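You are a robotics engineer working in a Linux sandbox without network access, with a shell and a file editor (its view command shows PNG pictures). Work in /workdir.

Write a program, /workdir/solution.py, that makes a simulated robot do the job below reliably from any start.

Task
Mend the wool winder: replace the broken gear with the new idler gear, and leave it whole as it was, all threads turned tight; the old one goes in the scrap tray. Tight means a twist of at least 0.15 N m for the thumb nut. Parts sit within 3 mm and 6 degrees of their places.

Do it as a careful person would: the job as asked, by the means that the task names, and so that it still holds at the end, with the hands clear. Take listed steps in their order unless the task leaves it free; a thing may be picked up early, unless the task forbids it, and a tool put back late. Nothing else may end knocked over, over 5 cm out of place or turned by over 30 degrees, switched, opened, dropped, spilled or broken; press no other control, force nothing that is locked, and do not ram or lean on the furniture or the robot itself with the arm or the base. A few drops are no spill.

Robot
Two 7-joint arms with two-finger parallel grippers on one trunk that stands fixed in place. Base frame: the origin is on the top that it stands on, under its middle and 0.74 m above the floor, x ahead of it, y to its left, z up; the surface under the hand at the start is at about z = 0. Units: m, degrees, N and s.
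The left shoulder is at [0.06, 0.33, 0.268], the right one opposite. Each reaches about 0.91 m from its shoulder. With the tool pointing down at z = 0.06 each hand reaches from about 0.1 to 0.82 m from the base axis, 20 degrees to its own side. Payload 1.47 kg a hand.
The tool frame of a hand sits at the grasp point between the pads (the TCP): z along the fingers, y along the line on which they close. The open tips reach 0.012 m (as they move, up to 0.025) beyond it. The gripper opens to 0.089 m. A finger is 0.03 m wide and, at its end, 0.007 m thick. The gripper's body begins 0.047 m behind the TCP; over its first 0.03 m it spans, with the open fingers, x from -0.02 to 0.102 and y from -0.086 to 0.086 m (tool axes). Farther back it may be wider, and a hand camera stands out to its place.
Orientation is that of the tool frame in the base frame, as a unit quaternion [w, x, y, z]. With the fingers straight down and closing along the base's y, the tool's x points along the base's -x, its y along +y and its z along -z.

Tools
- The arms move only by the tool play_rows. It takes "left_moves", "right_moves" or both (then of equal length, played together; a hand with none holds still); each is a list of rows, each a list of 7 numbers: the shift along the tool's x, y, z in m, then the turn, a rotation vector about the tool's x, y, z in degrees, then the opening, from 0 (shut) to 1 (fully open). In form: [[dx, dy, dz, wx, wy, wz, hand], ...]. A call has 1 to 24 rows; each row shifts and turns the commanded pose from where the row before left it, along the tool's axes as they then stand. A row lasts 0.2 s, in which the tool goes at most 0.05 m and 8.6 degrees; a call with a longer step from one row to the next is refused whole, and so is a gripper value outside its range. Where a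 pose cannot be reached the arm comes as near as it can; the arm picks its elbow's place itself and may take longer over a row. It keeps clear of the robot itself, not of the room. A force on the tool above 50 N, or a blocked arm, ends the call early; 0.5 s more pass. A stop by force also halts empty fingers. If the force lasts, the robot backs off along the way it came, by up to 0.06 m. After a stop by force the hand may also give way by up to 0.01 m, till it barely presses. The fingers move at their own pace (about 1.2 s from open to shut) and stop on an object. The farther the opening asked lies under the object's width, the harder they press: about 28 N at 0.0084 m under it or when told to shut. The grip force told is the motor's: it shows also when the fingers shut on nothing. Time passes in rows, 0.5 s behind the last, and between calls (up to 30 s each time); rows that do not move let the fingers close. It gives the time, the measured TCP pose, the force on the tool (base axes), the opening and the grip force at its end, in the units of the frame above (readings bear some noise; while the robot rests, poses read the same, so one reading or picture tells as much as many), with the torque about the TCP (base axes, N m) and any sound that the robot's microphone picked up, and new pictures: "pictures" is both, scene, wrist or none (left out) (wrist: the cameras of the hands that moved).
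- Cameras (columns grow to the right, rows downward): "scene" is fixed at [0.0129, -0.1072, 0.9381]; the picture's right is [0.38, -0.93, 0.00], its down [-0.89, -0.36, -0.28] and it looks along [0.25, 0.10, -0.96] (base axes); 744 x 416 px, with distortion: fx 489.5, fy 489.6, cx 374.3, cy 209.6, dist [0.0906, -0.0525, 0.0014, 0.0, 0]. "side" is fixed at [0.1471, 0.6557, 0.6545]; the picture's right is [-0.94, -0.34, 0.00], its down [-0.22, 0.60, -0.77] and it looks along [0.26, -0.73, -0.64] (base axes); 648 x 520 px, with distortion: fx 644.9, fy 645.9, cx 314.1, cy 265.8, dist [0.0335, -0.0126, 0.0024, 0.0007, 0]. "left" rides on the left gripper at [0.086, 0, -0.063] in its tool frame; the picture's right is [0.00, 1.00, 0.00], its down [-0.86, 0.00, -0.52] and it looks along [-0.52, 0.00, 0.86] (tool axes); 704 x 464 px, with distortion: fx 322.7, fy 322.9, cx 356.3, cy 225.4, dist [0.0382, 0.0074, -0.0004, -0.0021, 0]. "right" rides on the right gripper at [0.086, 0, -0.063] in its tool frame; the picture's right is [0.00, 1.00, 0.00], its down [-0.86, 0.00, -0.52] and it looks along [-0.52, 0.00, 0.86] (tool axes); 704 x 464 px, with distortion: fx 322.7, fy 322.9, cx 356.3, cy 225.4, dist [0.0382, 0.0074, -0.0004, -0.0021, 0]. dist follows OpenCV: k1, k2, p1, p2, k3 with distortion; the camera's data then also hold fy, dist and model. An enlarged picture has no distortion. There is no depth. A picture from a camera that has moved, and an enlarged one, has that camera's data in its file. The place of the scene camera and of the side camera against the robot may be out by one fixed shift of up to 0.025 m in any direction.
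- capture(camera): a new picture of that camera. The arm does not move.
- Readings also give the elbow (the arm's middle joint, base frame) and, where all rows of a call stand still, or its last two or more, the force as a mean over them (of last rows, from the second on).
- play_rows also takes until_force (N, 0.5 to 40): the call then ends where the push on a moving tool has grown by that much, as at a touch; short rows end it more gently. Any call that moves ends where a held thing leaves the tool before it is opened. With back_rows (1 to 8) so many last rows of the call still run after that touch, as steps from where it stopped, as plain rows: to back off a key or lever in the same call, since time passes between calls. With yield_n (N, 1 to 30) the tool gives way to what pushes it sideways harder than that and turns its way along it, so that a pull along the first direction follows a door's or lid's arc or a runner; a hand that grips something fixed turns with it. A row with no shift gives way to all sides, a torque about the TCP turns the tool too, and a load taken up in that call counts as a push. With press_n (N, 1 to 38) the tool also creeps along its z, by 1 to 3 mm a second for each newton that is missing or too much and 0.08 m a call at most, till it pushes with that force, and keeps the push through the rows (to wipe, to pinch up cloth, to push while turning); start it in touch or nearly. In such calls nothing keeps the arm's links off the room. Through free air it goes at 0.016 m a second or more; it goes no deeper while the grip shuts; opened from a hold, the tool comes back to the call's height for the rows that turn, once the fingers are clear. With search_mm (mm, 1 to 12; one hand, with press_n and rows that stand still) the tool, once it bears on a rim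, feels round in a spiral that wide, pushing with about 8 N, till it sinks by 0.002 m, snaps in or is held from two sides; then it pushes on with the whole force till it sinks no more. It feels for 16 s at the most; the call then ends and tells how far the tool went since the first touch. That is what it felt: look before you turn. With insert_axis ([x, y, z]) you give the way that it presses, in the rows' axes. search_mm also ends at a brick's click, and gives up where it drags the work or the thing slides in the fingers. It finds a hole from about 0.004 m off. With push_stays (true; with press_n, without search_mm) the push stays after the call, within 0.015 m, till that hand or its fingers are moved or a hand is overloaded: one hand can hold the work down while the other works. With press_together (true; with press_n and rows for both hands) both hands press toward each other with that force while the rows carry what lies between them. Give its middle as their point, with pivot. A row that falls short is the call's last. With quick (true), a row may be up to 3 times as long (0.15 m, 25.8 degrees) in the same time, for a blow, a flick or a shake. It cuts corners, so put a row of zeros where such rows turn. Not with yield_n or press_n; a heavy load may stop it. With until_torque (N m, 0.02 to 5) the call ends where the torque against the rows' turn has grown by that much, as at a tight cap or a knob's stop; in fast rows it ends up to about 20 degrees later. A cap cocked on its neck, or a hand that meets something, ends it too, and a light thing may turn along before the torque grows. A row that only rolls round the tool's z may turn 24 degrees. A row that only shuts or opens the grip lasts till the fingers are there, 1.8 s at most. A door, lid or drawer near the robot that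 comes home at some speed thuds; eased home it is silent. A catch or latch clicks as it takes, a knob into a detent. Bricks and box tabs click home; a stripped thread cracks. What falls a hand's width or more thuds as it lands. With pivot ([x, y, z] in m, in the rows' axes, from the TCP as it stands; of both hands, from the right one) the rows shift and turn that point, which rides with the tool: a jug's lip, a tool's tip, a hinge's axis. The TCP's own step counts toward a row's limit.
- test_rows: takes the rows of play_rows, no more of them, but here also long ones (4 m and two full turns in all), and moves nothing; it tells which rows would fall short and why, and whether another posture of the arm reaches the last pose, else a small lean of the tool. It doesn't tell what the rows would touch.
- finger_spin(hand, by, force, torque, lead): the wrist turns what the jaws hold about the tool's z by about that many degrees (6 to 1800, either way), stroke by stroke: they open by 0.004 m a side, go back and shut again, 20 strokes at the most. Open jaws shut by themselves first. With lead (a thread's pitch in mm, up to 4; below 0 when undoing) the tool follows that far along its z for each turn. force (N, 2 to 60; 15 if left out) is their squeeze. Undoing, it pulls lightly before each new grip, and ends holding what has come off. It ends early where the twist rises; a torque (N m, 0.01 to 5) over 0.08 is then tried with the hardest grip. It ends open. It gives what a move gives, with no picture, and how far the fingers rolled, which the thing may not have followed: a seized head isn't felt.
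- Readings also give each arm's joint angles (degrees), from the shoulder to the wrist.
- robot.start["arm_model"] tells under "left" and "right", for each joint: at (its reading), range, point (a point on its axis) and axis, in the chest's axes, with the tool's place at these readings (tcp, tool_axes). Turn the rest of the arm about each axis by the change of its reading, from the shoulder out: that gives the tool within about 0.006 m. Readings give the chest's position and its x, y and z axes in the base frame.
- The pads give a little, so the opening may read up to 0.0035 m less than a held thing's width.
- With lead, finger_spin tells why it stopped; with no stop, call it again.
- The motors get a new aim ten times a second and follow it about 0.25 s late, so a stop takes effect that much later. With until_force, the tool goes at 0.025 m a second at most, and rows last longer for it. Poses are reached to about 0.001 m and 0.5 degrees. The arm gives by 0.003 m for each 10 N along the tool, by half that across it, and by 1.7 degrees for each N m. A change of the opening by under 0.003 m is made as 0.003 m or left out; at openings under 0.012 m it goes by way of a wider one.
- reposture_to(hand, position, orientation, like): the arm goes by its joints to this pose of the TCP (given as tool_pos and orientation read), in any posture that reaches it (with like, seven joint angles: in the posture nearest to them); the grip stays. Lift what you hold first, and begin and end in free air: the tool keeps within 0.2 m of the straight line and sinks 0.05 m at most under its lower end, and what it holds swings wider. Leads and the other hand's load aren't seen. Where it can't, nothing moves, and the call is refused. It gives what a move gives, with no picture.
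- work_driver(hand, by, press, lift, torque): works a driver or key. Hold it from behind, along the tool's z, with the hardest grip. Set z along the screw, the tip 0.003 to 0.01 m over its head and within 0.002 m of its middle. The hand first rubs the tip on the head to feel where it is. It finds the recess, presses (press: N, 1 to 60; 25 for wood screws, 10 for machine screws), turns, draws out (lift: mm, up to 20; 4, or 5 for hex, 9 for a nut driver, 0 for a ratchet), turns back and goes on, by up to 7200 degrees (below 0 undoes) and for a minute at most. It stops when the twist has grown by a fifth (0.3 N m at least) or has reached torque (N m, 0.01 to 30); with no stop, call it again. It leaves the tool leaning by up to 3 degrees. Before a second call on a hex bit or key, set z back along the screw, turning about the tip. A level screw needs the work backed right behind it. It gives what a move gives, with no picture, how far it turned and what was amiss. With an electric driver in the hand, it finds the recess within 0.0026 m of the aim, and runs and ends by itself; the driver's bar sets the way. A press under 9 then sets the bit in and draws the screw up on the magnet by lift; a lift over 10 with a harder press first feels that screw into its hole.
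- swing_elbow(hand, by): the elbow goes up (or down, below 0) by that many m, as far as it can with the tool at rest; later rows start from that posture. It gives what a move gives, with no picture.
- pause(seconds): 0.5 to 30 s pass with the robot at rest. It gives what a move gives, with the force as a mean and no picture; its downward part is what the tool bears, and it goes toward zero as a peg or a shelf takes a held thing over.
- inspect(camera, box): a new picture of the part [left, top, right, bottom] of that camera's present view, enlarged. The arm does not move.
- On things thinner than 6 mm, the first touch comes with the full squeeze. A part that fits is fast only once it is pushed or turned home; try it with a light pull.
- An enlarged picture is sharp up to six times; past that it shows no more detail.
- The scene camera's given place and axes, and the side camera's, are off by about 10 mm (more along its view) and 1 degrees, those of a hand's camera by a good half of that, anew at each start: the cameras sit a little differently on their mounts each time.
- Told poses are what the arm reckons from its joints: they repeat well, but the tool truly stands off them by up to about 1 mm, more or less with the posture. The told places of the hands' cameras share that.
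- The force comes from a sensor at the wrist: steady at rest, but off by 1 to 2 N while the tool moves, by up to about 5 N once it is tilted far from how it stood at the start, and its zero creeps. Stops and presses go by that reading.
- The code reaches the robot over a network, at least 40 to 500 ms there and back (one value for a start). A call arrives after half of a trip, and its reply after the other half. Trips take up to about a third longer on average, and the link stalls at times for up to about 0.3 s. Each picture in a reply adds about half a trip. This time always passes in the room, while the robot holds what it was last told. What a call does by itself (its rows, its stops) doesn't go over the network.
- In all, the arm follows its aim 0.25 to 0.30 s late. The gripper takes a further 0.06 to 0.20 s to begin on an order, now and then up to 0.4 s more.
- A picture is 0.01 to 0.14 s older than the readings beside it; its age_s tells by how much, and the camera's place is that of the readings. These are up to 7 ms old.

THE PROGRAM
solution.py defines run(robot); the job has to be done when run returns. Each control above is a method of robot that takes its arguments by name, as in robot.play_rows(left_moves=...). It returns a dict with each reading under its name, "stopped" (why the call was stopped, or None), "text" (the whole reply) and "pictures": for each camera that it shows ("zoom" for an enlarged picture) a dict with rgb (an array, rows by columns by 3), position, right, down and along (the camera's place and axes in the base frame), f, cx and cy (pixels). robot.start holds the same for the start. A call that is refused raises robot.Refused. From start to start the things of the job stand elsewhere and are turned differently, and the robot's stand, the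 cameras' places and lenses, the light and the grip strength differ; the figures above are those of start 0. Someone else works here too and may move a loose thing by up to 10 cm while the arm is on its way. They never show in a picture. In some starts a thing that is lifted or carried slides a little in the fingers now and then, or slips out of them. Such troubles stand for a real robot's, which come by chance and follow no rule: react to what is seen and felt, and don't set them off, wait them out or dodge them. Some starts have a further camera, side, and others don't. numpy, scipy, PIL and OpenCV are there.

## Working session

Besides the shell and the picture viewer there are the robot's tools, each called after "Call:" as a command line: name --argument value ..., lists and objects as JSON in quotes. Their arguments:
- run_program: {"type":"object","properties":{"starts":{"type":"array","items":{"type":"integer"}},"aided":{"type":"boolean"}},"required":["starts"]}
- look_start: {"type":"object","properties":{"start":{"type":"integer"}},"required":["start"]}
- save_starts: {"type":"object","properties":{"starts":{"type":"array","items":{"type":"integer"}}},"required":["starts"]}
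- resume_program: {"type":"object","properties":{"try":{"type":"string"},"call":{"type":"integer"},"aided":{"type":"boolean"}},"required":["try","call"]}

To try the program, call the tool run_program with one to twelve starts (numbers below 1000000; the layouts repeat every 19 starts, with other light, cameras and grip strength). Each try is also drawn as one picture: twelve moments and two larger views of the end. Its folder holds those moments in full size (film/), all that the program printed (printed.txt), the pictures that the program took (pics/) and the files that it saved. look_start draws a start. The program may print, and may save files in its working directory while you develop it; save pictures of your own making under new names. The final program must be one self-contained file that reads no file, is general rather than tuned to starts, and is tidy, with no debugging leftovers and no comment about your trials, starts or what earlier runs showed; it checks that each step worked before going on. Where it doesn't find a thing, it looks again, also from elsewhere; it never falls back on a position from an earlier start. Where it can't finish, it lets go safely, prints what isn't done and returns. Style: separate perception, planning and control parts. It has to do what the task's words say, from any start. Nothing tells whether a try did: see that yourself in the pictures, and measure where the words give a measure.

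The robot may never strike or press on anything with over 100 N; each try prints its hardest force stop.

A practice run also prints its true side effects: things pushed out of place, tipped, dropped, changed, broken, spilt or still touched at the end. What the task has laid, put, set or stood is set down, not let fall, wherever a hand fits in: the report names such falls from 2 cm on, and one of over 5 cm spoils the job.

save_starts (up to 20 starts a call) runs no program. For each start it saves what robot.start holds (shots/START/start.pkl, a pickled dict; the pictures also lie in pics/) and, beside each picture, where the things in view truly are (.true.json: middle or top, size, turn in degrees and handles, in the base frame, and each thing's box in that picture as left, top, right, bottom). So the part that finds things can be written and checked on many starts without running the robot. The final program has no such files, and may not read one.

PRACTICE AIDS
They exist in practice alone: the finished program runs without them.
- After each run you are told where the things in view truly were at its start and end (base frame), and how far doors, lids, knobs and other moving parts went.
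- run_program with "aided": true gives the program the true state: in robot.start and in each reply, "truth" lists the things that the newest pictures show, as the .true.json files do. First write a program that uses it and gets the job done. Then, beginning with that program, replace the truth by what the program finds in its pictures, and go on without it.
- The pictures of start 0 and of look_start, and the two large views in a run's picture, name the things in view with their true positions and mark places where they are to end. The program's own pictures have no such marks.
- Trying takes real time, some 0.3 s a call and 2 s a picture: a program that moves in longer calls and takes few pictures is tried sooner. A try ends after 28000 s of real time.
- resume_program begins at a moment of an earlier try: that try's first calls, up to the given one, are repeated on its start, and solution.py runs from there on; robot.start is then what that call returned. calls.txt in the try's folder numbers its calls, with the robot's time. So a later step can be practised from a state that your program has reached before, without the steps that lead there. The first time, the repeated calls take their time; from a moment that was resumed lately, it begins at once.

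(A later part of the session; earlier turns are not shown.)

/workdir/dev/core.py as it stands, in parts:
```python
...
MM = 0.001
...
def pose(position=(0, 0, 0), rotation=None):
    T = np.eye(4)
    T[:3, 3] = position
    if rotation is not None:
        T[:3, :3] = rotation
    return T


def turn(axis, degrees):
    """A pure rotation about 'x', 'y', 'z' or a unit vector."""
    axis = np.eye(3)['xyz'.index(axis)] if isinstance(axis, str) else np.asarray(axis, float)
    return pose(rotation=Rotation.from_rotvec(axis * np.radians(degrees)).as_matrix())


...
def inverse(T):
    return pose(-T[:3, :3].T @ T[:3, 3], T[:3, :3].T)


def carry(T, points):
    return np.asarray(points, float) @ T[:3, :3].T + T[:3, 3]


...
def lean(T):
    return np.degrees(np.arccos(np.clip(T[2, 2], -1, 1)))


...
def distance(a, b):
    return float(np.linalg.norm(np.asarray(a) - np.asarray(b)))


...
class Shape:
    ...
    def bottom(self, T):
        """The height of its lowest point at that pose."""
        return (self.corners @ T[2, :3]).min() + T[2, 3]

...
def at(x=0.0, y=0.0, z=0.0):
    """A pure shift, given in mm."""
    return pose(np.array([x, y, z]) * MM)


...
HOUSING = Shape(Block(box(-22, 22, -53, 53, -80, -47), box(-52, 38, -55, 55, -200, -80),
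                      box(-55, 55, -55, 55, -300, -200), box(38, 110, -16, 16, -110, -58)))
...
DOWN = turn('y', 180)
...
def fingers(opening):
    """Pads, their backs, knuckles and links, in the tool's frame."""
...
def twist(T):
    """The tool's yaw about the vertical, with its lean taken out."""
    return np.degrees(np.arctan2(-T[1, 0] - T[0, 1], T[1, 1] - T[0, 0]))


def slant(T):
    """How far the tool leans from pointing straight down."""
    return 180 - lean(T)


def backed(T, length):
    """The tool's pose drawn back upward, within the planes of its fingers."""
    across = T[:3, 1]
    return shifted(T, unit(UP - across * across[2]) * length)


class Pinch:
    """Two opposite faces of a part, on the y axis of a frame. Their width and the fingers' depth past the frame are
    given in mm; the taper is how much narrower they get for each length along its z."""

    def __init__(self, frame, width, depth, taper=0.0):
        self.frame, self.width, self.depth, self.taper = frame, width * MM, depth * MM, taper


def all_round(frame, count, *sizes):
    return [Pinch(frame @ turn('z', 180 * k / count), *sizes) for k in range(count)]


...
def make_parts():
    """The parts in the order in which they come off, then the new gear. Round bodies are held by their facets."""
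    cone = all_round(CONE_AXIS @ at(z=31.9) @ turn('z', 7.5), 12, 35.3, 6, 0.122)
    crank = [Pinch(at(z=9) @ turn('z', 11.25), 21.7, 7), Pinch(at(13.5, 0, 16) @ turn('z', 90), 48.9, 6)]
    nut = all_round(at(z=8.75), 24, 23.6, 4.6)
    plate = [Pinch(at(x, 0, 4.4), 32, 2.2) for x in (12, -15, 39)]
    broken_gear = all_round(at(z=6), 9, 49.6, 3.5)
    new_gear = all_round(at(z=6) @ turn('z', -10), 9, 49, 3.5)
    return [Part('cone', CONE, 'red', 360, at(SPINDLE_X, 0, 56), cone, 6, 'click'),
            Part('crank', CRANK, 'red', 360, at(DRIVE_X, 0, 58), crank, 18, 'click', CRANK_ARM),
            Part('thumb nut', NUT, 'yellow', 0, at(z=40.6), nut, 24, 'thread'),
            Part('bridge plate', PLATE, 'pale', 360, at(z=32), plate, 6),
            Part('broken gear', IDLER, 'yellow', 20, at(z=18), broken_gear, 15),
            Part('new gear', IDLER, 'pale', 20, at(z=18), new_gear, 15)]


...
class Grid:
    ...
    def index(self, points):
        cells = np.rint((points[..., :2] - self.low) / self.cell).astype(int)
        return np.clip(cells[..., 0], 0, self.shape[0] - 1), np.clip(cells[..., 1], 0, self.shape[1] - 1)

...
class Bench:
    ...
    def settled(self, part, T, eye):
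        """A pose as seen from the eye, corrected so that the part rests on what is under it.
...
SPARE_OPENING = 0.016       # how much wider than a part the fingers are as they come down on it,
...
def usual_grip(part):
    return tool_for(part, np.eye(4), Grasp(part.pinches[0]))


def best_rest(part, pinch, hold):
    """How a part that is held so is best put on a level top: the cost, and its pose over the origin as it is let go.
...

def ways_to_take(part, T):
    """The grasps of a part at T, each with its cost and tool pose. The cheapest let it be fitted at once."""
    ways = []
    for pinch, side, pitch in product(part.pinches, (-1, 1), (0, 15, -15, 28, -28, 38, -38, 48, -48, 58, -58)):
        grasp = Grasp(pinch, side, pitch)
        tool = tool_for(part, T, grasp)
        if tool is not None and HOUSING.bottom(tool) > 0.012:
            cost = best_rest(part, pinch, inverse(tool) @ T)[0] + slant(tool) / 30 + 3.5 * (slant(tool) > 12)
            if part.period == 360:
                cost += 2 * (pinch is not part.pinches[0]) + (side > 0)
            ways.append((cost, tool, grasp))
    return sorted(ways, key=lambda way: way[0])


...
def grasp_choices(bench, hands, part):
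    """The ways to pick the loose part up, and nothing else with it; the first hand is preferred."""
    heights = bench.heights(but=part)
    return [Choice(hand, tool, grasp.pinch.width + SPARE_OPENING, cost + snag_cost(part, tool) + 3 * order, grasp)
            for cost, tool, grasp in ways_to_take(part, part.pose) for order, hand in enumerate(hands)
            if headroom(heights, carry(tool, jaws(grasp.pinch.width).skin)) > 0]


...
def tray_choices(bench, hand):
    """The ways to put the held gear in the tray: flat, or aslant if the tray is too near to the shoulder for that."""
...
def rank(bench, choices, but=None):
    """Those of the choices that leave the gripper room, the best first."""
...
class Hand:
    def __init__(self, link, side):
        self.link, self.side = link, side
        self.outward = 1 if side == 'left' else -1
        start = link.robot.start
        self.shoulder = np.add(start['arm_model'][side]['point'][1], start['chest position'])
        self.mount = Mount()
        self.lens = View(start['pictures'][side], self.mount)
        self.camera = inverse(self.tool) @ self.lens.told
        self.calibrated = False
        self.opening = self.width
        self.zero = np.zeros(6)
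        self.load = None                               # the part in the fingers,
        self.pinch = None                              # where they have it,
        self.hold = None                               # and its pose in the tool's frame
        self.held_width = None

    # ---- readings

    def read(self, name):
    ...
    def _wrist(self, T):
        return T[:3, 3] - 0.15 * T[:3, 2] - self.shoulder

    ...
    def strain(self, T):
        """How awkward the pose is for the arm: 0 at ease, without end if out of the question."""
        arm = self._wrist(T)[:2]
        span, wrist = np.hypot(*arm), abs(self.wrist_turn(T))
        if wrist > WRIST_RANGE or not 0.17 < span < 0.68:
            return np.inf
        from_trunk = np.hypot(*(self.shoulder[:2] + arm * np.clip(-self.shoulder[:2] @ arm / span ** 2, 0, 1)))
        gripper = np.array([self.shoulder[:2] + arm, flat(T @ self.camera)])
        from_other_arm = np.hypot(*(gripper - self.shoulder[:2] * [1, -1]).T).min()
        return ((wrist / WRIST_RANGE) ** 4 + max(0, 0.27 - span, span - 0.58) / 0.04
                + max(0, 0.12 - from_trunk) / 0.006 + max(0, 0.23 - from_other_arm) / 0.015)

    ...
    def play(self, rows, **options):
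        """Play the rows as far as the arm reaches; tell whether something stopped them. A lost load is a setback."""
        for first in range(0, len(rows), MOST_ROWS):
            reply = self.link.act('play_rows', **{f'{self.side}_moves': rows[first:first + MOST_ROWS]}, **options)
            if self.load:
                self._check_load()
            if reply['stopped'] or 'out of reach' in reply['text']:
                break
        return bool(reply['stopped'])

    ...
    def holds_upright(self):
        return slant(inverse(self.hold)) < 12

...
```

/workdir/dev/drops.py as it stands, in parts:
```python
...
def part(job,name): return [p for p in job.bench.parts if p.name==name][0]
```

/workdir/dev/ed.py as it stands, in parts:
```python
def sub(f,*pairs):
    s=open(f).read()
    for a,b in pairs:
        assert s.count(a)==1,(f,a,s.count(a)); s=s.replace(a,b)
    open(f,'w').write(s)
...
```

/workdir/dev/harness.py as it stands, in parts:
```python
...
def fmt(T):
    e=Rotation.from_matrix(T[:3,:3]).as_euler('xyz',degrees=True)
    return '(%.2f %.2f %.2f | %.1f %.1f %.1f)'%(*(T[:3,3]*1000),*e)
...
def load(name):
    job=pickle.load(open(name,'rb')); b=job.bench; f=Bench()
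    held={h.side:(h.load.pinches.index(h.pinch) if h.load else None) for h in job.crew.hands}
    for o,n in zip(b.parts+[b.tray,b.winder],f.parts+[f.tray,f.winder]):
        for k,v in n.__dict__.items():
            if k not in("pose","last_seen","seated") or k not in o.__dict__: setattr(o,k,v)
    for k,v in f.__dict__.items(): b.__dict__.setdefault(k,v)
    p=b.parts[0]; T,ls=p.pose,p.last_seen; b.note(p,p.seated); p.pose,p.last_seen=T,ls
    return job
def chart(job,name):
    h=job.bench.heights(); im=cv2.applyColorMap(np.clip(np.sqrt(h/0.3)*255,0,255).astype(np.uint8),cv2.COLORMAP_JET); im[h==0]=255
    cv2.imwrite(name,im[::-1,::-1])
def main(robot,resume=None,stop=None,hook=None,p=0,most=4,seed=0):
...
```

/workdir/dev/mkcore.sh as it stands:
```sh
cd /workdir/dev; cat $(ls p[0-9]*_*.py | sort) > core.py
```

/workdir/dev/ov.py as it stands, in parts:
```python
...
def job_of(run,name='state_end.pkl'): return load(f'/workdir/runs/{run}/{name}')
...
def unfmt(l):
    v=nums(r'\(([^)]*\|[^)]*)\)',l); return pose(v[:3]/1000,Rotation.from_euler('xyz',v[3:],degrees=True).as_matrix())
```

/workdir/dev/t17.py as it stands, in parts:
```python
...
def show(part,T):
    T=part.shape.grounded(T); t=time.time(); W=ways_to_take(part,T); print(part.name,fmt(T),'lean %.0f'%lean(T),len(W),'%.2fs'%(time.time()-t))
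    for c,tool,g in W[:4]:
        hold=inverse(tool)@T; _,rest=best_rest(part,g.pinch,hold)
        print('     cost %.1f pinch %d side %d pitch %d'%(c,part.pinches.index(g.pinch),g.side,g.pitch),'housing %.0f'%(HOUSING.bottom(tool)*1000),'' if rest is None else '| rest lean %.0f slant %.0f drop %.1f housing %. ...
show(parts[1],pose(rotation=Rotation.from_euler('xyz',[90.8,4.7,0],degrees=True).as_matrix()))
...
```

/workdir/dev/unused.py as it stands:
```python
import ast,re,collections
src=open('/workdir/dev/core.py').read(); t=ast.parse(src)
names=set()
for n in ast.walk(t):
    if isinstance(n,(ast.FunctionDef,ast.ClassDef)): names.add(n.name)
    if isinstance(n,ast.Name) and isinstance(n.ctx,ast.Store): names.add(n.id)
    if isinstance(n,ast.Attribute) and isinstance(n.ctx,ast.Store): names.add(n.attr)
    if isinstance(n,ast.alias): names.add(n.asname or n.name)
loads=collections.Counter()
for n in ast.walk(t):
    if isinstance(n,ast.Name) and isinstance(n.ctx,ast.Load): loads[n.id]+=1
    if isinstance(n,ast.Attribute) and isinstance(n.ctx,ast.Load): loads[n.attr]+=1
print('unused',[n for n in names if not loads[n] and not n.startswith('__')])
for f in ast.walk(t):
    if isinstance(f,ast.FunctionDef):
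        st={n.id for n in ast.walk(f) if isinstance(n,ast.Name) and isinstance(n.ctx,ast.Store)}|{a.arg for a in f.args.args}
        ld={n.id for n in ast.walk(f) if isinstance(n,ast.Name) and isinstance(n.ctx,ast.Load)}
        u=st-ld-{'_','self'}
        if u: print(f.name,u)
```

View /workdir/dev/m.png

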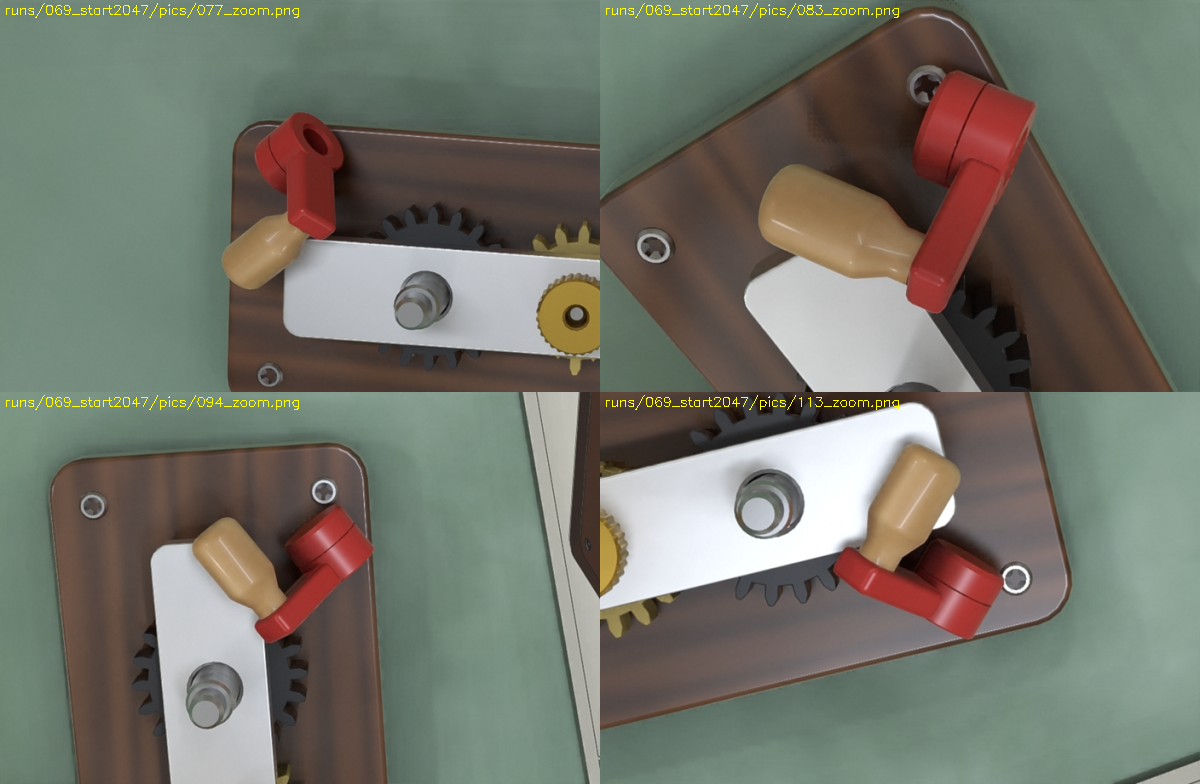

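```bash
cd /workdir; sed -n 1,75p dev/p2_solids.py; grep -n -A32 "^class Shape" dev/p2_solids.py; grep -n "holds_upright" dev/p*.py
```

```text
# ======================================================================================
# Solids: what the things look like, as edges to find and convex pieces that hide or collide
# ======================================================================================

class Convex:
    """A convex piece between two matching polygons."""

    def __init__(self, lower, upper):
        self.corners = np.vstack([lower, upper])
        middle = self.corners.mean(axis=0)
        sides = np.cross(np.roll(lower, -1, axis=0) - lower + np.roll(upper, -1, axis=0) - upper, upper - lower)
        cap = np.cross(lower - middle, np.roll(lower, -1, axis=0) - middle).sum(axis=0)
        normals = unit(np.vstack([sides, cap, cap]))
        anchors = np.vstack([lower, lower[0], upper[0]])
        self.normals = normals * np.sign(((anchors - middle) * normals).sum(axis=1))[:, None]
        self.offsets = (self.normals * anchors).sum(axis=1)
        self.middle = middle
        self.radius = np.linalg.norm(self.corners - middle, axis=1).max()

    @cached_property
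    def skin(self):
        """Points spread over its surface."""
        spacing = np.clip(self.radius / 7, 3 * MM, 10 * MM)
        lower, upper = np.split(self.corners, 2)
        tips = [np.broadcast_to(cap.mean(axis=0), cap.shape) for cap in (lower, upper)]
        loops = [a + (b - a) * share for a, b in ((tips[0], lower), (lower, upper), (upper, tips[1]))
                 for share in np.linspace(0, 1, 2 + int(np.linalg.norm(b - a, axis=1).max() / spacing))]
        points = np.vstack([self.corners] + [trace(loop, spacing)[0] for loop in loops])
        return points[np.unique(np.rint(points / (0.7 * spacing)), axis=0, return_index=True)[1]]

    def hides(self, points, eye, grow):
        """Whether the piece, grown by so much, stands between the eye and each point."""
        at_point = points @ self.normals.T - self.offsets - grow
        at_eye = self.normals @ eye - self.offsets - grow
        with np.errstate(divide='ignore', invalid='ignore'):
            crossing = at_point / (at_point - at_eye)
        enter = np.where(at_point > 0, np.where(at_eye > 0, 2.0, crossing), 0.0).max(axis=1)
        leave = np.where((at_point <= 0) & (at_eye > 0), crossing, 1.0).min(axis=1)
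        return enter < leave


def ring(radius, z, count, centre=(0, 0)):
    a = np.arange(count) * 2 * np.pi / count
    return np.column_stack([centre[0] + radius * np.cos(a), centre[1] + radius * np.sin(a), np.full(count, z)])


def lifted(outline, z):
    return np.column_stack([outline, np.full(len(outline), z)])


def box(x0, x1, y0, y1, z0, z1):
    """A box given in mm."""
    outline = np.array([[x0, y0], [x1, y0], [x1, y1], [x0, y1]]) * MM
    return Convex(lifted(outline, z0 * MM), lifted(outline, z1 * MM))


def rounded(x0, x1, half_width, radius):
    """The outline of a rectangle with round corners, in mm."""
    a = np.radians(np.linspace(0, 90, 5))
    centres = [(x1 - radius, half_width - radius), (x0 + radius, half_width - radius),
               (x0 + radius, radius - half_width), (x1 - radius, radius - half_width)]
    return np.vstack([c + radius * np.column_stack([np.cos(a + k * np.pi / 2), np.sin(a + k * np.pi / 2)])
                      for k, c in enumerate(centres)])


def toothed(count, flank):
    """The outline of a gear with a tooth on +y; flank lists (radius, half thickness) from root to tip, in mm."""
    tooth = [(r, -w) for r, w in flank] + [(r, w) for r, w in flank[::-1]]
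    angles = np.pi / 2 + np.arange(count) * 2 * np.pi / count
    return np.array([[r * np.cos(a) - w * np.sin(a), r * np.sin(a) + w * np.cos(a)] for a in angles for r, w in tooth])


def trace(loop, spacing):
182:class Shape:
183-    """A rigid thing made of solids, in its own frame."""
184-
185-    def __init__(self, *solids):
186-        self.solids = solids
187-        self.pieces = [piece for solid in solids for piece in solid.pieces]
188-        self.corners = np.vstack([piece.corners for piece in self.pieces])
189-        self.middle = (self.corners.min(axis=0) + self.corners.max(axis=0)) / 2
190-        self.radius = np.linalg.norm(self.corners - self.middle, axis=1).max()
191-
192-    @cached_property
193-    def skin(self):
194-        return np.vstack([piece.skin for piece in self.pieces])
195-
196-    def bottom(self, T):
197-        """The height of its lowest point at that pose."""
198-        return (self.corners @ T[2, :3]).min() + T[2, 3]
199-
200-    def grounded(self, T):
201-        """The pose, turned as T is, in which it touches the level 0 with its middle over the origin."""
202-        return shifted(T, [*-carry(T, self.middle)[:2], -self.bottom(T)])
203-
204-    def edges(self, eye):
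205-        """Its rims and outlines as seen from the eye, each as points and their directions."""
206-        return [edge for solid in self.solids for edge in solid.edges(eye)]
207-
208-
209-def hidden(points, eye, bodies):
210-    """Which points the bodies hide; a body is (pieces, pose, margin)."""
211-    covered = np.zeros(len(points), bool)
212-    for pieces, T, margin in bodies:
213-        back = inverse(T)
214-        local, local_eye = carry(back, points), carry(back, eye)
dev/p7_control.py:249:    def holds_upright(self):
dev/p9_job.py:335:            if hand is self.crew.worker and hand.holds_upright:
dev/p9_job.py:347:        if not (crew.sight_load(hand) and hand.holds_upright and swing(hold, hand.hold) < 25):
```

```bash
cd /workdir; python3 - <<'E'
import sys; sys.path.insert(0,'dev')
from ed import *
sub('/workdir/dev/p2_solids.py',
 ('''    def grounded(self, T):''','''    def meets(self, points):
        """Whether any of the points lies inside it."""
        return any((points @ piece.normals.T < piece.offsets).all(axis=1).any() for piece in self.pieces)

    def grounded(self, T):'''))
sub('/workdir/dev/p3_things.py',
 ('''    given in mm; the taper is how much narrower they get for each length along its z."""

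    def __init__(self, frame, width, depth, taper=0.0):
        self.frame, self.width, self.depth, self.taper = frame, width * MM, depth * MM, taper


def all_round(frame, count, *sizes):
    return [Pinch(frame @ turn('z', 180 * k / count), *sizes) for k in range(count)]
''','''    given in mm; the taper is how much narrower they get for each length along its z. A makeshift pinch will do to
    move the part, but not to fit it."""

    def __init__(self, frame, width, depth, taper=0.0, makeshift=False):
        self.frame, self.width, self.depth = frame, width * MM, depth * MM
        self.taper, self.makeshift = taper, makeshift


def all_round(frame, count, *sizes, **kind):
    return [Pinch(frame @ turn('z', 180 * k / count), *sizes, **kind) for k in range(count)]
'''),
 ('''    nut = all_round(''','''    crank += [pinch for z in (29, 35.5) for pinch in all_round(at(30, 0, z), 8, 16, 5.5, makeshift=True)]
    nut = all_round('''))
sub('/workdir/dev/p6_plan.py',
 ('''def ways_to_take(part, T):''','''def fouls(part, T, tool, pinch):
    """Whether the fingers would meet the rest of the part as they come down and shut."""
    stages = [(0, 0.002), (0, SPARE_OPENING), (0.015, SPARE_OPENING), (0.03, SPARE_OPENING)]
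    return any(fingers(pinch.width + spare).meets(carry(inverse(backed(tool, back)) @ T, part.shape.skin))
               for back, spare in stages)


def ways_to_take(part, T):'''),
 ('''        if tool is not None and HOUSING.bottom(tool) > 0.012:
            cost = best''','''        if tool is not None and HOUSING.bottom(tool) > 0.012 and not (pinch.makeshift and fouls(part, T, tool, pinch)):
            cost = best'''),
 ("cost += 2 * (pinch is not part.pinches[0]) + (side > 0)","cost += 2 * (pinch is not part.pinches[0]) + 8 * pinch.makeshift + (side > 0)"))
sub('/workdir/dev/p7_control.py',
 ('''    def holds_upright(self):
        return slant(inverse(self.hold)) < 12''','''    def holds_squarely(self):
        """Whether the load is held as it has to be for fitting."""
        return slant(inverse(self.hold)) < 12 and not self.pinch.makeshift'''),
 ('''        self.held_width = None

''','''        self.held_width = None
        self.dead_ends = []                            # where the wrist has been when the arm fell short

'''),
 ('''                + max(0, 0.12 - from_trunk) / 0.006 + max(0, 0.23 - from_other_arm) / 0.015)''',
  '''                + max(0, 0.21 - span) / 0.005 + sum(4 * (distance(arm, end) < 0.015) for end in self.dead_ends)
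                + max(0, 0.12 - from_trunk) / 0.006 + max(0, 0.23 - from_other_arm) / 0.015)'''),
 ('''            if reply['stopped'] or 'out of reach' in reply['text']:
                break
''','''            if 'out of reach' in reply['text']:
                self.dead_ends.append(self._wrist(self.tool)[:2])
                break
            if reply['stopped']:
                break
'''))
sub('/workdir/dev/p9_job.py',("and hand.holds_upright:","and hand.holds_squarely:"),("and hand.holds_upright and","and hand.holds_squarely and"))
sub('/workdir/dev/harness.py',("    for k,v in f.__dict__.items(): b.__dict__.setdefault(k,v)\n","    for k,v in f.__dict__.items(): b.__dict__.setdefault(k,v)\n    for h in job.crew.hands:\n        h.__dict__.setdefault('dead_ends',[])\n        if h.load: h.pinch=h.load.pinches[held[h.side]]\n"))
E
sh dev/mkcore.sh; awk 'length>120' dev/core.py; cat > dev/t37.py <<'E'
import sys,time; sys.path.insert(0,'/workdir/dev')
from ov import *
job=job_of('069_start2047','setback152.pkl')
b=job.bench; g=b.parts[1]; hands=job.crew.hands; g.snags=[]
for l in ['(259.07 132.65 31.89 | 113.5 -51.7 -157.2)','(256.30 126.29 27.16 | 86.3 -44.9 -141.8)','(254.48 126.00 25.95 | 89.5 -45.1 -132.8)','(300 -150 0 | 0 0 90)']:
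    T=unfmt(l); g.pose=b.settled(g,T,T[:3,3]+[0,0,0.2]); t=time.time()
    r=rank(b,grasp_choices(b,hands,g),g); print(fmt(g.pose),len(ways_to_take(g,g.pose)),len(r),'%.1fs'%(time.time()-t))
    for c in r[:3]: print('   ',c.hand.side,fmt(c.pose@DOWN),'%.1f'%c.penalty,g.pinches.index(c.detail.pinch),c.detail.pitch,'rest lean %.0f'%lean(best_rest(g,c.detail.pinch,inverse(c.pose)@g.pose)[1]))
for run in ['069_start1040','069_start1048','069_start1049','069_start1050','069_start1045']:
    job=job_of(run,'state05.pkl'); b=job.bench; h=job.crew.worker; g=b.parts[4]
    h.load=g; h.pinch=g.pinches[0]; h.hold=inverse(usual_grip(g))
    print(run,[(round(slant(c.pose)),round(np.hypot(*h._wrist(c.pose)[:2]),3),round(twist(c.pose))) for c in rank(b,tray_choices(b,h))[:4]])
E
python3 dev/t37.py
```

```text
(259.07 132.65 30.20 | 113.5 -51.7 -157.2) 64 9 0.2s
    right (225.53 148.31 65.56 | 8.8 0.0 129.4) 28.8 4 0 rest lean 90
    left (225.53 148.31 65.56 | 8.8 0.0 129.4) 31.8 4 0 rest lean 90
    right (225.53 148.31 65.56 | -8.8 0.0 -50.6) 29.8 4 0 rest lean 90
(256.30 126.29 26.63 | 86.3 -44.9 -141.8) 96 21 0.3s
    right (222.55 147.81 64.81 | 25.1 25.7 138.1) 17.5 5 28 rest lean 18
    right (218.77 153.09 65.11 | 25.1 25.7 138.1) 17.5 13 28 rest lean 18
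    right (225.45 144.92 66.28 | -23.1 -13.8 -47.5) 18.2 5 -15 rest lean 9
(254.48 126.00 27.01 | 89.5 -45.1 -132.8) 96 3 0.3s
    right (214.19 134.74 67.69 | 0.0 -0.0 136.8) 28.0 12 0 rest lean 90
    left (214.19 134.74 67.69 | 0.0 -0.0 136.8) 31.0 12 0 rest lean 90
    right (214.19 134.74 67.69 | 0.0 -0.0 -43.2) 29.0 12 0 rest lean 90
(300.00 -150.00 0.00 | 0.0 0.0 90.0) 288 161 1.1s
    right (300.00 -150.00 26.89 | 0.0 0.0 -78.8) 0.0 0 0 rest lean 0
    right (300.00 -150.00 26.89 | 0.0 0.0 101.2) 1.0 0 0 rest lean 0
    right (300.00 -136.50 32.92 | 0.0 0.0 -0.0) 2.0 1 0 rest lean 0
069_start1040 [(8, np.float64(0.217), -165), (8, np.float64(0.217), -120), (8, np.float64(0.217), 150), (8, np.float64(0.217), -30)]
069_start1048 [(15, np.float64(0.221), 165), (15, np.float64(0.221), 180), (15, np.float64(0.221), 150), (15, np.float64(0.221), 135)]
069_start1049 [(22, np.float64(0.206), 180), (22, np.float64(0.206), 165), (22, np.float64(0.206), 150), (22, np.float64(0.206), -30)]
069_start1050 [(15, np.float64(0.225), -120), (15, np.float64(0.225), -75), (8, np.float64(0.205), -120), (8, np.float64(0.205), -75)]
069_start1045 [(0, np.float64(0.216), -120), (0, np.float64(0.216), 150), (0, np.float64(0.216), -30), (0, np.float64(0.216), -105)]
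```

```bash
cd /workdir; sh dev/mkcore.sh; awk 'length>120' dev/core.py | head; python3 dev/unused.py; wc -l dev/core.py dev/sol068.py; cat solution.py; diff dev/sol068.py dev/core.py
```

```text
unused ['run', '_']
edges {'eye'}
edges {'eye'}
scan {'merit'}
  2174 dev/core.py
  2154 dev/sol068.py
  4328 total
import sys; sys.path.insert(0,'/workdir/dev'); import harness
def run(robot): harness.main(robot)
307a308,311
>     def meets(self, points):
>         """Whether any of the points lies inside it."""
>         return any((points @ piece.normals.T < piece.offsets).all(axis=1).any() for piece in self.pieces)
> 
426c430,431
<     given in mm; the taper is how much narrower they get for each length along its z."""
---
>     given in mm; the taper is how much narrower they get for each length along its z. A makeshift pinch will do to
>     move the part, but not to fit it."""
428,429c433,435
<     def __init__(self, frame, width, depth, taper=0.0):
<         self.frame, self.width, self.depth, self.taper = frame, width * MM, depth * MM, taper
---
>     def __init__(self, frame, width, depth, taper=0.0, makeshift=False):
>         self.frame, self.width, self.depth = frame, width * MM, depth * MM
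>         self.taper, self.makeshift = taper, makeshift
432,433c438,439
< def all_round(frame, count, *sizes):
<     return [Pinch(frame @ turn('z', 180 * k / count), *sizes) for k in range(count)]
---
> def all_round(frame, count, *sizes, **kind):
>     return [Pinch(frame @ turn('z', 180 * k / count), *sizes, **kind) for k in range(count)]
497a504
>     crank += [pinch for z in (29, 35.5) for pinch in all_round(at(30, 0, z), 8, 16, 5.5, makeshift=True)]
1097a1105,1111
> def fouls(part, T, tool, pinch):
>     """Whether the fingers would meet the rest of the part as they come down and shut."""
>     stages = [(0, 0.002), (0, SPARE_OPENING), (0.015, SPARE_OPENING), (0.03, SPARE_OPENING)]
>     return any(fingers(pinch.width + spare).meets(carry(inverse(backed(tool, back)) @ T, part.shape.skin))
>                for back, spare in stages)
> 
> 
1104c1118
<         if tool is not None and HOUSING.bottom(tool) > 0.012:
---
>         if tool is not None and HOUSING.bottom(tool) > 0.012 and not (pinch.makeshift and fouls(part, T, tool, pinch)):
1107c1121
<                 cost += 2 * (pinch is not part.pinches[0]) + (side > 0)
---
>                 cost += 2 * (pinch is not part.pinches[0]) + 8 * pinch.makeshift + (side > 0)
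1319a1334
>         self.dead_ends = []                            # where the wrist has been when the arm fell short
1365a1381
>                 + max(0, 0.21 - span) / 0.005 + sum(4 * (distance(arm, end) < 0.015) for end in self.dead_ends)
1437c1453,1456
<             if reply['stopped'] or 'out of reach' in reply['text']:
---
>             if 'out of reach' in reply['text']:
>                 self.dead_ends.append(self._wrist(self.tool)[:2])
>                 break
>             if reply['stopped']:
1511,1512c1530,1532
<     def holds_upright(self):
<         return slant(inverse(self.hold)) < 12
---
>     def holds_squarely(self):
>         """Whether the load is held as it has to be for fitting."""
>         return slant(inverse(self.hold)) < 12 and not self.pinch.makeshift
2115c2135
<             if hand is self.crew.worker and hand.holds_upright:
---
>             if hand is self.crew.worker and hand.holds_squarely:
2127c2147
<         if not (crew.sight_load(hand) and hand.holds_upright and swing(hold, hand.hold) < 25):
---
>         if not (crew.sight_load(hand) and hand.holds_squarely and swing(hold, hand.hold) < 25):
```

```bash
cd /workdir; ls runs/069_start2047 | head -40; cat > solution.py <<'EOF'
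import sys; sys.path.insert(0,'/workdir/dev'); import harness
def run(robot): harness.main(robot, resume='/workdir/runs/069_start2047/setback054.pkl', stop=3)
EOF
sed -n 45,60p runs/069_start2047/calls.txt | cut -c1-160; cat dev/harness.py
```

```text
calls.txt
chart00.png
chart01.png
chart02.png
film
film.png
log.txt
pics
printed.txt
setback054.pkl
setback152.pkl
solution.py
state00.pkl
state01.pkl
state02.pkl
state_end.pkl
45 71.5 s play_rows
46 71.6 s inspect
47 71.9 s test_rows
48 76.2 s play_rows
49 76.2 s inspect
50 80.8 s play_rows
51 82.5 s play_rows
52 84.5 s play_rows
53 86.1 s test_rows
54 87.4 s play_rows
55 87.5 s capture
56 87.7 s capture
57 91.0 s play_rows
58 91.1 s test_rows
59 96.5 s play_rows
60 98.3 s swing_elbow
"""dev only: logging wrapper"""
import sys,time,json,pickle,traceback,os,warnings; warnings.simplefilter("ignore",DeprecationWarning)
sys.path.insert(0,'/workdir/dev')
import numpy as np, core
from core import *
np.set_printoptions(suppress=True,precision=2,linewidth=200)
LOG=None
def log(*a):
    LOG.write(' '.join(str(x) for x in a)+'\n'); LOG.flush()
def fmt(T):
    e=Rotation.from_matrix(T[:3,:3]).as_euler('xyz',degrees=True)
    return '(%.2f %.2f %.2f | %.1f %.1f %.1f)'%(*(T[:3,3]*1000),*e)
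class Proxy:
    def __init__(s,robot,n=0):
        s._r=robot; s.start=robot.start; s.Refused=robot.Refused; s.n=n; s.truth={}; s.job=None; s.handled=set(); s.p=0
    def __getattr__(s,name):
        if name.startswith('__'): raise AttributeError(name)
        f=getattr(s._r,name)
        def call(**kw):
            s.n+=1
            if s.job and s.n-getattr(s,'step_at',s.n)>170: raise RuntimeError('too many calls in one step')
            fr=sys._getframe(1); names=[]
            while fr and len(names)<9:
                n=fr.f_code.co_name
                if n not in('ask','act','play','attempt','run','main','<module>','w'): names.append(n)
                if n=='attempt': break
                fr=fr.f_back
            where='/'.join(names[::-1])
            try:
                key=[k for k in kw if k.endswith('_moves')]
                hand=s.job and key and [h for h in s.job.crew.hands if h.side==key[0][:-6]][0]
                if name=='play_rows' and s.p and hand.load and 'travel' in names and s.left>0 and s.rng.random()<s.p:
                    rows=kw[key[0]]; k=int(s.rng.integers(0,len(rows))); s.left-=1
                    op=min(1,(hand.width+0.012)/FULL_OPENING)
                    more=(rows[k:]+[[0]*7]*3)[:3]
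                    f(**{key[0]:(rows[:k]+[r[:6]+[op] for r in more])[-24:] if k<=21 else rows[:21]+[r[:6]+[op] for r in rows[21:24]]})
                    f(**{key[0]:[[0]*6+[op]]*2}); r=f(**{key[0]:[[0]*6+[rows[0][6]]]}); s.n+=2
                    log('    STRESS DROP',hand.load.name,'row',k,'of',len(rows))
                else: r=f(**kw)
            except s.Refused as e:
                log('#%d'%s.n,where,name,'REFUSED',e); raise
            for t in r.get('truth',[]) or []:
                o=s.truth.get(t['name'])
                if o and not (s.job and any(k.load and NAMES.get(k.load.name,k.load.name)==t['name'] for k in s.job.crew.hands)) and 'centre' in t and 'centre' in o and t['name'] not in('padded arm',) and np.linalg.norm(np.subtract(o['centre'],t['centre']))>0.006 and t['name'] not in s.handled: log('    MOVED',t['name'],o['centre'],o.get('yaw'),'->',t['centre'],t.get('yaw'),t.get('tilt'))
                s.truth[t['name']]=t; s.handled.discard(t['name'])
            if s.job:
                for k in s.job.crew.hands:
                    if k.load: s.handled.add(NAMES.get(k.load.name,k.load.name))
            if name in('capture','inspect'): log('#%d'%s.n,where,name,kw.get('camera'),kw.get('box','')); s.fresh={t['name'] for t in r.get('truth',[]) or []}; return r
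            if name=='test_rows': log('#%d'%s.n,where,name,r['text'][:200].replace('\n',' ')); return r
            h='left' if 'left_moves' in kw or kw.get('hand')=='left' else 'right'
            w,x,y,z=r[h+'_orientation']; T=pose(r[h+'_tool_pos'],Rotation.from_quat([x,y,z,w]).as_matrix())@DOWN
            ex=[l[:260] for l in r['text'].split('\n') if not l.startswith(('t:','left_','right_','chest','left joints','right joints'))]
            ex=[l if 'changed by as much' not in l else 'TOUCH' for l in ex]
            z0=np.zeros(6)
            if s.job: z0=[k for k in s.job.crew.hands if k.side==h][0].zero
            j=r[h+'_joint angles']
            log('#%d'%s.n,'%.0fs'%r['t'],where,h[0],fmt(T),'F',np.round(r[h+'_ft_force']-z0[:3],1),'Tz %.3f'%(r[h+'_torque'][2]-z0[5]),'w %.1f/%.0f'%(r[h+'_grip_width']*1000,r[h+'_finger_force']),'j3 %.0f j7 %.0f'%(j[2],j[6]),*ex)
            return r
        return call
NAMES={'cone':'winding cone','new gear':'idler gear','winder':'broken gear'}
def install(P):
    fs=core.fit_shape; rec=core.recognise; cand=core.Search.candidates; rk=core.rank
    def fit_shape(views,shape,guess,*a,**k):
        f=fs(views,shape,guess,*a,**k); P.fits.append(f)
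        if sys._getframe(1).f_code.co_name not in('recognise','polish','<genexpr>'): log('    fit winder',fmt(f.pose),'score %.2f n %d'%(f.score,f.count),'mount',k['mount'].step*[1000,1000,1000,1,1,1] if k.get('mount') else '')
        return f
    def recognise(view,thing,guesses,*a,**k):
        P.fits=[]; t0=time.process_time(); T=rec(view,thing,guesses,*a,**k)
        if not P.fits: log('    rec',thing.name,'no guesses'); return T
        f=max(P.fits,key=lambda f:f.score)
        t=P.truth.get(NAMES.get(thing.name,thing.name)); tr=''
        if t: tr='mid %s TRUE %s yaw %s tilt %s'%(carry(f.pose,thing.shape.middle)*1000,np.array(t['centre'])*1000,t.get('yaw'),t.get('tilt'))
        log('    rec',thing.name,'OK' if T is not None else 'NO',fmt(f.pose),'d',difference(guesses[0],f.pose)*[1000,1000,1000,1,1,1],'score %.2f n %d tint %.2f'%(f.score,f.count,tint_share(view,thing,f.pose)),'fits %d %.1fs'%(len(P.fits),time.process_time()-t0),tr)
        return T
    def candidates(self,*a,**k):
        t=time.process_time(); c=cand(self,*a,**k); log('    cand',self.thing.name,[(*np.round(T[:2,3]*1000).astype(int).tolist(),round(heading(T))) for T in c],'%.1fs'%(time.process_time()-t)); return c
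    def rank(bench,choices,but=None):
        t=time.process_time(); r=rk(bench,choices,but)
        log('    rank %d of %d'%(len(r),len(choices)),*[('%s %s pen %.1f str %.1f'%(c.hand.side[0],fmt(c.pose@DOWN),c.penalty,c.hand.strain(c.pose)),(c.detail.side,c.detail.pitch) if isinstance(c.detail,Grasp) else '') for c in r[:1]],'%.1fs'%(time.process_time()-t)); return r
    core.fit_shape=fit_shape; core.recognise=recognise; core.Search.candidates=candidates; core.rank=rank; P.fits=[]
def lost(name,place,call):
    def hook(job,P):
        p=[p for p in job.bench.parts if p.name==name][0]; p.pose=None; p.last_seen=np.array(place); P.n=call
        for h in job.crew.hands: h.opening=h.width
    return hook
def dump(job,name):
    link=job.crew.link; r=link.robot; link.robot=None; rep=link.reply; link.reply={k:v for k,v in rep.items() if k!='pictures'}
    pickle.dump(job,open(name,'wb')); link.robot=r; link.reply=rep
def load(name):
    job=pickle.load(open(name,'rb')); b=job.bench; f=Bench()
    held={h.side:(h.load.pinches.index(h.pinch) if h.load else None) for h in job.crew.hands}
    for o,n in zip(b.parts+[b.tray,b.winder],f.parts+[f.tray,f.winder]):
        for k,v in n.__dict__.items():
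            if k not in("pose","last_seen","seated") or k not in o.__dict__: setattr(o,k,v)
    for k,v in f.__dict__.items(): b.__dict__.setdefault(k,v)
    for h in job.crew.hands:
        h.__dict__.setdefault('dead_ends',[])
        if h.load: h.pinch=h.load.pinches[held[h.side]]
    p=b.parts[0]; T,ls=p.pose,p.last_seen; b.note(p,p.seated); p.pose,p.last_seen=T,ls
    return job
def chart(job,name):
    h=job.bench.heights(); im=cv2.applyColorMap(np.clip(np.sqrt(h/0.3)*255,0,255).astype(np.uint8),cv2.COLORMAP_JET); im[h==0]=255
    cv2.imwrite(name,im[::-1,::-1])
def main(robot,resume=None,stop=None,hook=None,p=0,most=4,seed=0):
    global LOG
    LOG=open('log.txt','w'); first=0
    P=Proxy(robot); install(P)
    if resume:
        job=load(resume); first=job.step_no; P.n=job.call_no; job.crew.link.robot=P
        if 'right_tool_pos' in robot.start: job.crew.link.reply=robot.start
    else: job=Job(P)
    P.job=job; P.p=p; P.left=most; P.rng=np.random.default_rng(int(np.asarray(robot.start["pictures"]["scene"]["rgb"] if "scene" in robot.start.get("pictures",{}) else 0).sum())+seed)
    def say(*a):
        log('PRINT',*a); print('#%d'%P.n,*a); job.call_no=P.n; dump(job,'setback%03d.pkl'%P.n)
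        if 'slipped' in a[0] or 'show' in a[0] or 'moved' in a[0]:
            P.capture(camera='scene'); P.capture(camera='right')
            log('    TRUTH',[(t['name'],t['centre'],t.get('yaw'),t.get('tilt')) for t in P.truth.values() if t['name'] in ('winding cone','crank','thumb nut','bridge plate','broken gear','idler gear','scrap tray')])
    core.print=say
    steps=job.steps(); t0=time.time()
    own=hook(job,P) if hook else None
    if resume and 'setback' in resume: job.back_off(False)
    if own: steps=own; first=0
    for i,(name,step) in enumerate(steps):
        if i<first: continue
        if i==stop: break
        P.step_at=P.n; job.step_no=i; job.call_no=P.n; dump(job,'state%02d.pkl'%i); log('=== step',i,name,'call',P.n,'real %.0f cpu %.0f'%(time.time()-t0,time.process_time()))
        try:
            if not job.attempt(step): print('GAVE UP at',name); job.give_up(); break
        except Exception: print(traceback.format_exc()[-200:]); log(traceback.format_exc()); break
        finally: chart(job,'chart%02d.png'%i)
        if 'truth' in robot.start: P.capture(camera='scene')
    else: print('DONE',P.n,'calls')
    job.step_no=i; job.call_no=P.n; dump(job,'state_end.pkl')
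```

Call:
resume_program --try "069_start2047" --call 54 --aided true

```text
start 2047: the program crashed; ended at 87 s after 0 calls; force stops 0; side effects: none; picture: runs/070_start2047/film.png
truly, at the start (base frame, m): drive gear middle [0.215, 0.095, 0.043], turned -90.0 degrees; spindle gear middle [0.215, 0.011, 0.042], turned -90.0 degrees; idler gear middle [0.124, 0.026, 0.006], turned 90.0 degrees; bridge plate middle [0.215, 0.059, 0.036], turned -90.0 degrees; thumb nut middle [0.215, 0.047, 0.048], turned -90.0 degrees; crank middle [0.215, 0.108, 0.077], turned -90.0 degrees; winding cone middle [0.215, 0.007, 0.104], turned -90.0 degrees; broken gear middle [0.215, 0.047, 0.024], turned -90.0 degrees; dish top [0.226, -0.226, 0.004], turned -75.0 degrees; wool winder leaflet middle [0.426, 0.068, 0.133], turned -83.0 degrees; scrap tray middle [0.226, -0.226, 0.009], turned -75.0 degrees
truly, at the end (base frame, m): drive gear middle [0.215, 0.095, 0.043], turned -89.0 degrees; spindle gear middle [0.215, 0.011, 0.042], turned -90.0 degrees; idler gear middle [0.124, 0.026, 0.006], turned 90.0 degrees; bridge plate middle [0.215, 0.059, 0.036], turned -90.0 degrees; thumb nut middle [0.215, 0.047, 0.048], turned -90.0 degrees; crank middle [0.242, 0.142, 0.037], turned 25.0 degrees; winding cone middle [0.33, -0.379, 0.048], turned -135.0 degrees; broken gear middle [0.215, 0.047, 0.024], turned -90.0 degrees; dish top [0.226, -0.226, 0.004], turned -75.0 degrees; wool winder leaflet middle [0.426, 0.068, 0.133], turned -83.0 degrees; scrap tray middle [0.226, -0.226, 0.009], turned -75.0 degrees; bust section middle [0.258, 0.5, 0.04], turned -100.0 degrees; dress form leaflet middle [0.474, 0.65, 0.133], turned -90.0 degrees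; dress form foot middle [0.185, 0.65, 0.013], turned -90.0 degrees; padded arm middle [0.124, 0.534, 0.007], turned -86.0 degrees
Traceback (most recent call last):
  File "solution.py", line 2, in run
    def run(robot): harness.main(robot, resume='/workdir/runs/069_start2047/setback054.pkl', stop=3)
                    ~~~~~~~~~~~~^^^^^^^^^^^^^^^^^^^^^^^^^^^^^^^^^^^^^^^^^^^^^^^^^^^^^^^^^^^^^^^^^^^^
  File "/workdir/dev/harness.py", line 122, in main
    if resume and 'setback' in resume: job.back_off(False)
                                       ~~~~~~~~~~~~^^^^^^^
  File "/workdir/dev/core.py", line 1964, in back_off
    hand.let_go()
    ~~~~~~~~~~~^^
  File "/workdir/dev/core.py", line 1546, in let_go
    if self.play(self.rows_by(away, 0.005) + self.still(1), until_force=6):
       ~~~~~~~~~^^^^^^^^^^^^^^^^^^^^^^^^^^^^^^^^^^^^^^^^^^^^^^^^^^^^^^^^^^
  File "/workdir/dev/core.py", line 1450, in play
    reply = self.link.act('play_rows', **{f'{self.side}_moves': rows[first:first + MOST_ROWS]}, **options)
  File "/workdir/dev/core.py", line 1304, in act
    self.reply = self.ask(control, **arguments)
                 ~~~~~~~~^^^^^^^^^^^^^^^^^^^^^^
  File "/workdir/dev/core.py", line 1299, in ask
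    return getattr(self.robot, control)(**arguments)
           ~~~~~~~~~~~~~~~~~~~~~~~~~~~~^^^^^^^^^^^^^
  File "/workdir/dev/harness.py", line 21, in call
    if s.job and s.n-getattr(s,'step_at',s.n)>170: raise RuntimeError('too many calls in one step')
                 ~~~^~~~~~~~~~~~~~~~~~~~~~~~~
TypeError: unsupported operand type(s) for -: 'int' and 'function'
```

```bash
cd /workdir; sed -i "s/    if resume and 'setback' in resume: job.back_off(False)/    P.step_at=P.n\n    if resume and 'setback' in resume: job.back_off(False)/" dev/harness.py; grep -n "step_at" dev/harness.py | cut -c1-80
```

```text
21:            if s.job and s.n-getattr(s,'step_at',s.n)>170: raise RuntimeError
122:    P.step_at=P.n
128:        P.step_at=P.n; job.step_no=i; job.call_no=P.n; dump(job,'state%02d.p
```

Call:
resume_program --try "069_start2047" --call 54 --aided true

```text
start 2047: the program ran to its end; ended at 136 s after 22 calls; force stops 0; side effects: none; picture: runs/071_start2047/film.png
truly, at the start (base frame, m): drive gear middle [0.215, 0.095, 0.043], turned -90.0 degrees; spindle gear middle [0.215, 0.011, 0.042], turned -90.0 degrees; idler gear middle [0.124, 0.026, 0.006], turned 90.0 degrees; bridge plate middle [0.215, 0.059, 0.036], turned -90.0 degrees; thumb nut middle [0.215, 0.047, 0.048], turned -90.0 degrees; crank middle [0.215, 0.108, 0.077], turned -90.0 degrees; winding cone middle [0.215, 0.007, 0.104], turned -90.0 degrees; broken gear middle [0.215, 0.047, 0.024], turned -90.0 degrees; dish top [0.226, -0.226, 0.004], turned -75.0 degrees; wool winder leaflet middle [0.426, 0.068, 0.133], turned -83.0 degrees; scrap tray middle [0.226, -0.226, 0.009], turned -75.0 degrees
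truly, at the end (base frame, m): drive gear middle [0.215, 0.095, 0.043], turned -89.0 degrees; spindle gear middle [0.215, 0.011, 0.042], turned -90.0 degrees; idler gear middle [0.124, 0.026, 0.006], turned 90.0 degrees; bridge plate middle [0.215, 0.059, 0.036], turned -90.0 degrees; thumb nut middle [0.215, 0.047, 0.048], turned -90.0 degrees; crank middle [0.372, -0.241, 0.01], turned 37.0 degrees; winding cone middle [0.33, -0.379, 0.048], turned -135.0 degrees; broken gear middle [0.215, 0.047, 0.024], turned -90.0 degrees; dish top [0.226, -0.226, 0.004], turned -75.0 degrees; scrap tray middle [0.226, -0.226, 0.009], turned -75.0 degrees; wool winder leaflet middle [0.426, 0.068, 0.133], turned -83.0 degrees; bust section middle [0.258, 0.5, 0.04], turned -100.0 degrees; dress form leaflet middle [0.474, 0.65, 0.133], turned -90.0 degrees; finial middle [0.205, 0.39, 0.015], turned 180.0 degrees; dress form foot middle [0.185, 0.65, 0.013], turned -90.0 degrees; padded arm middle [0.124, 0.534, 0.007], turned -86.0 degrees
```

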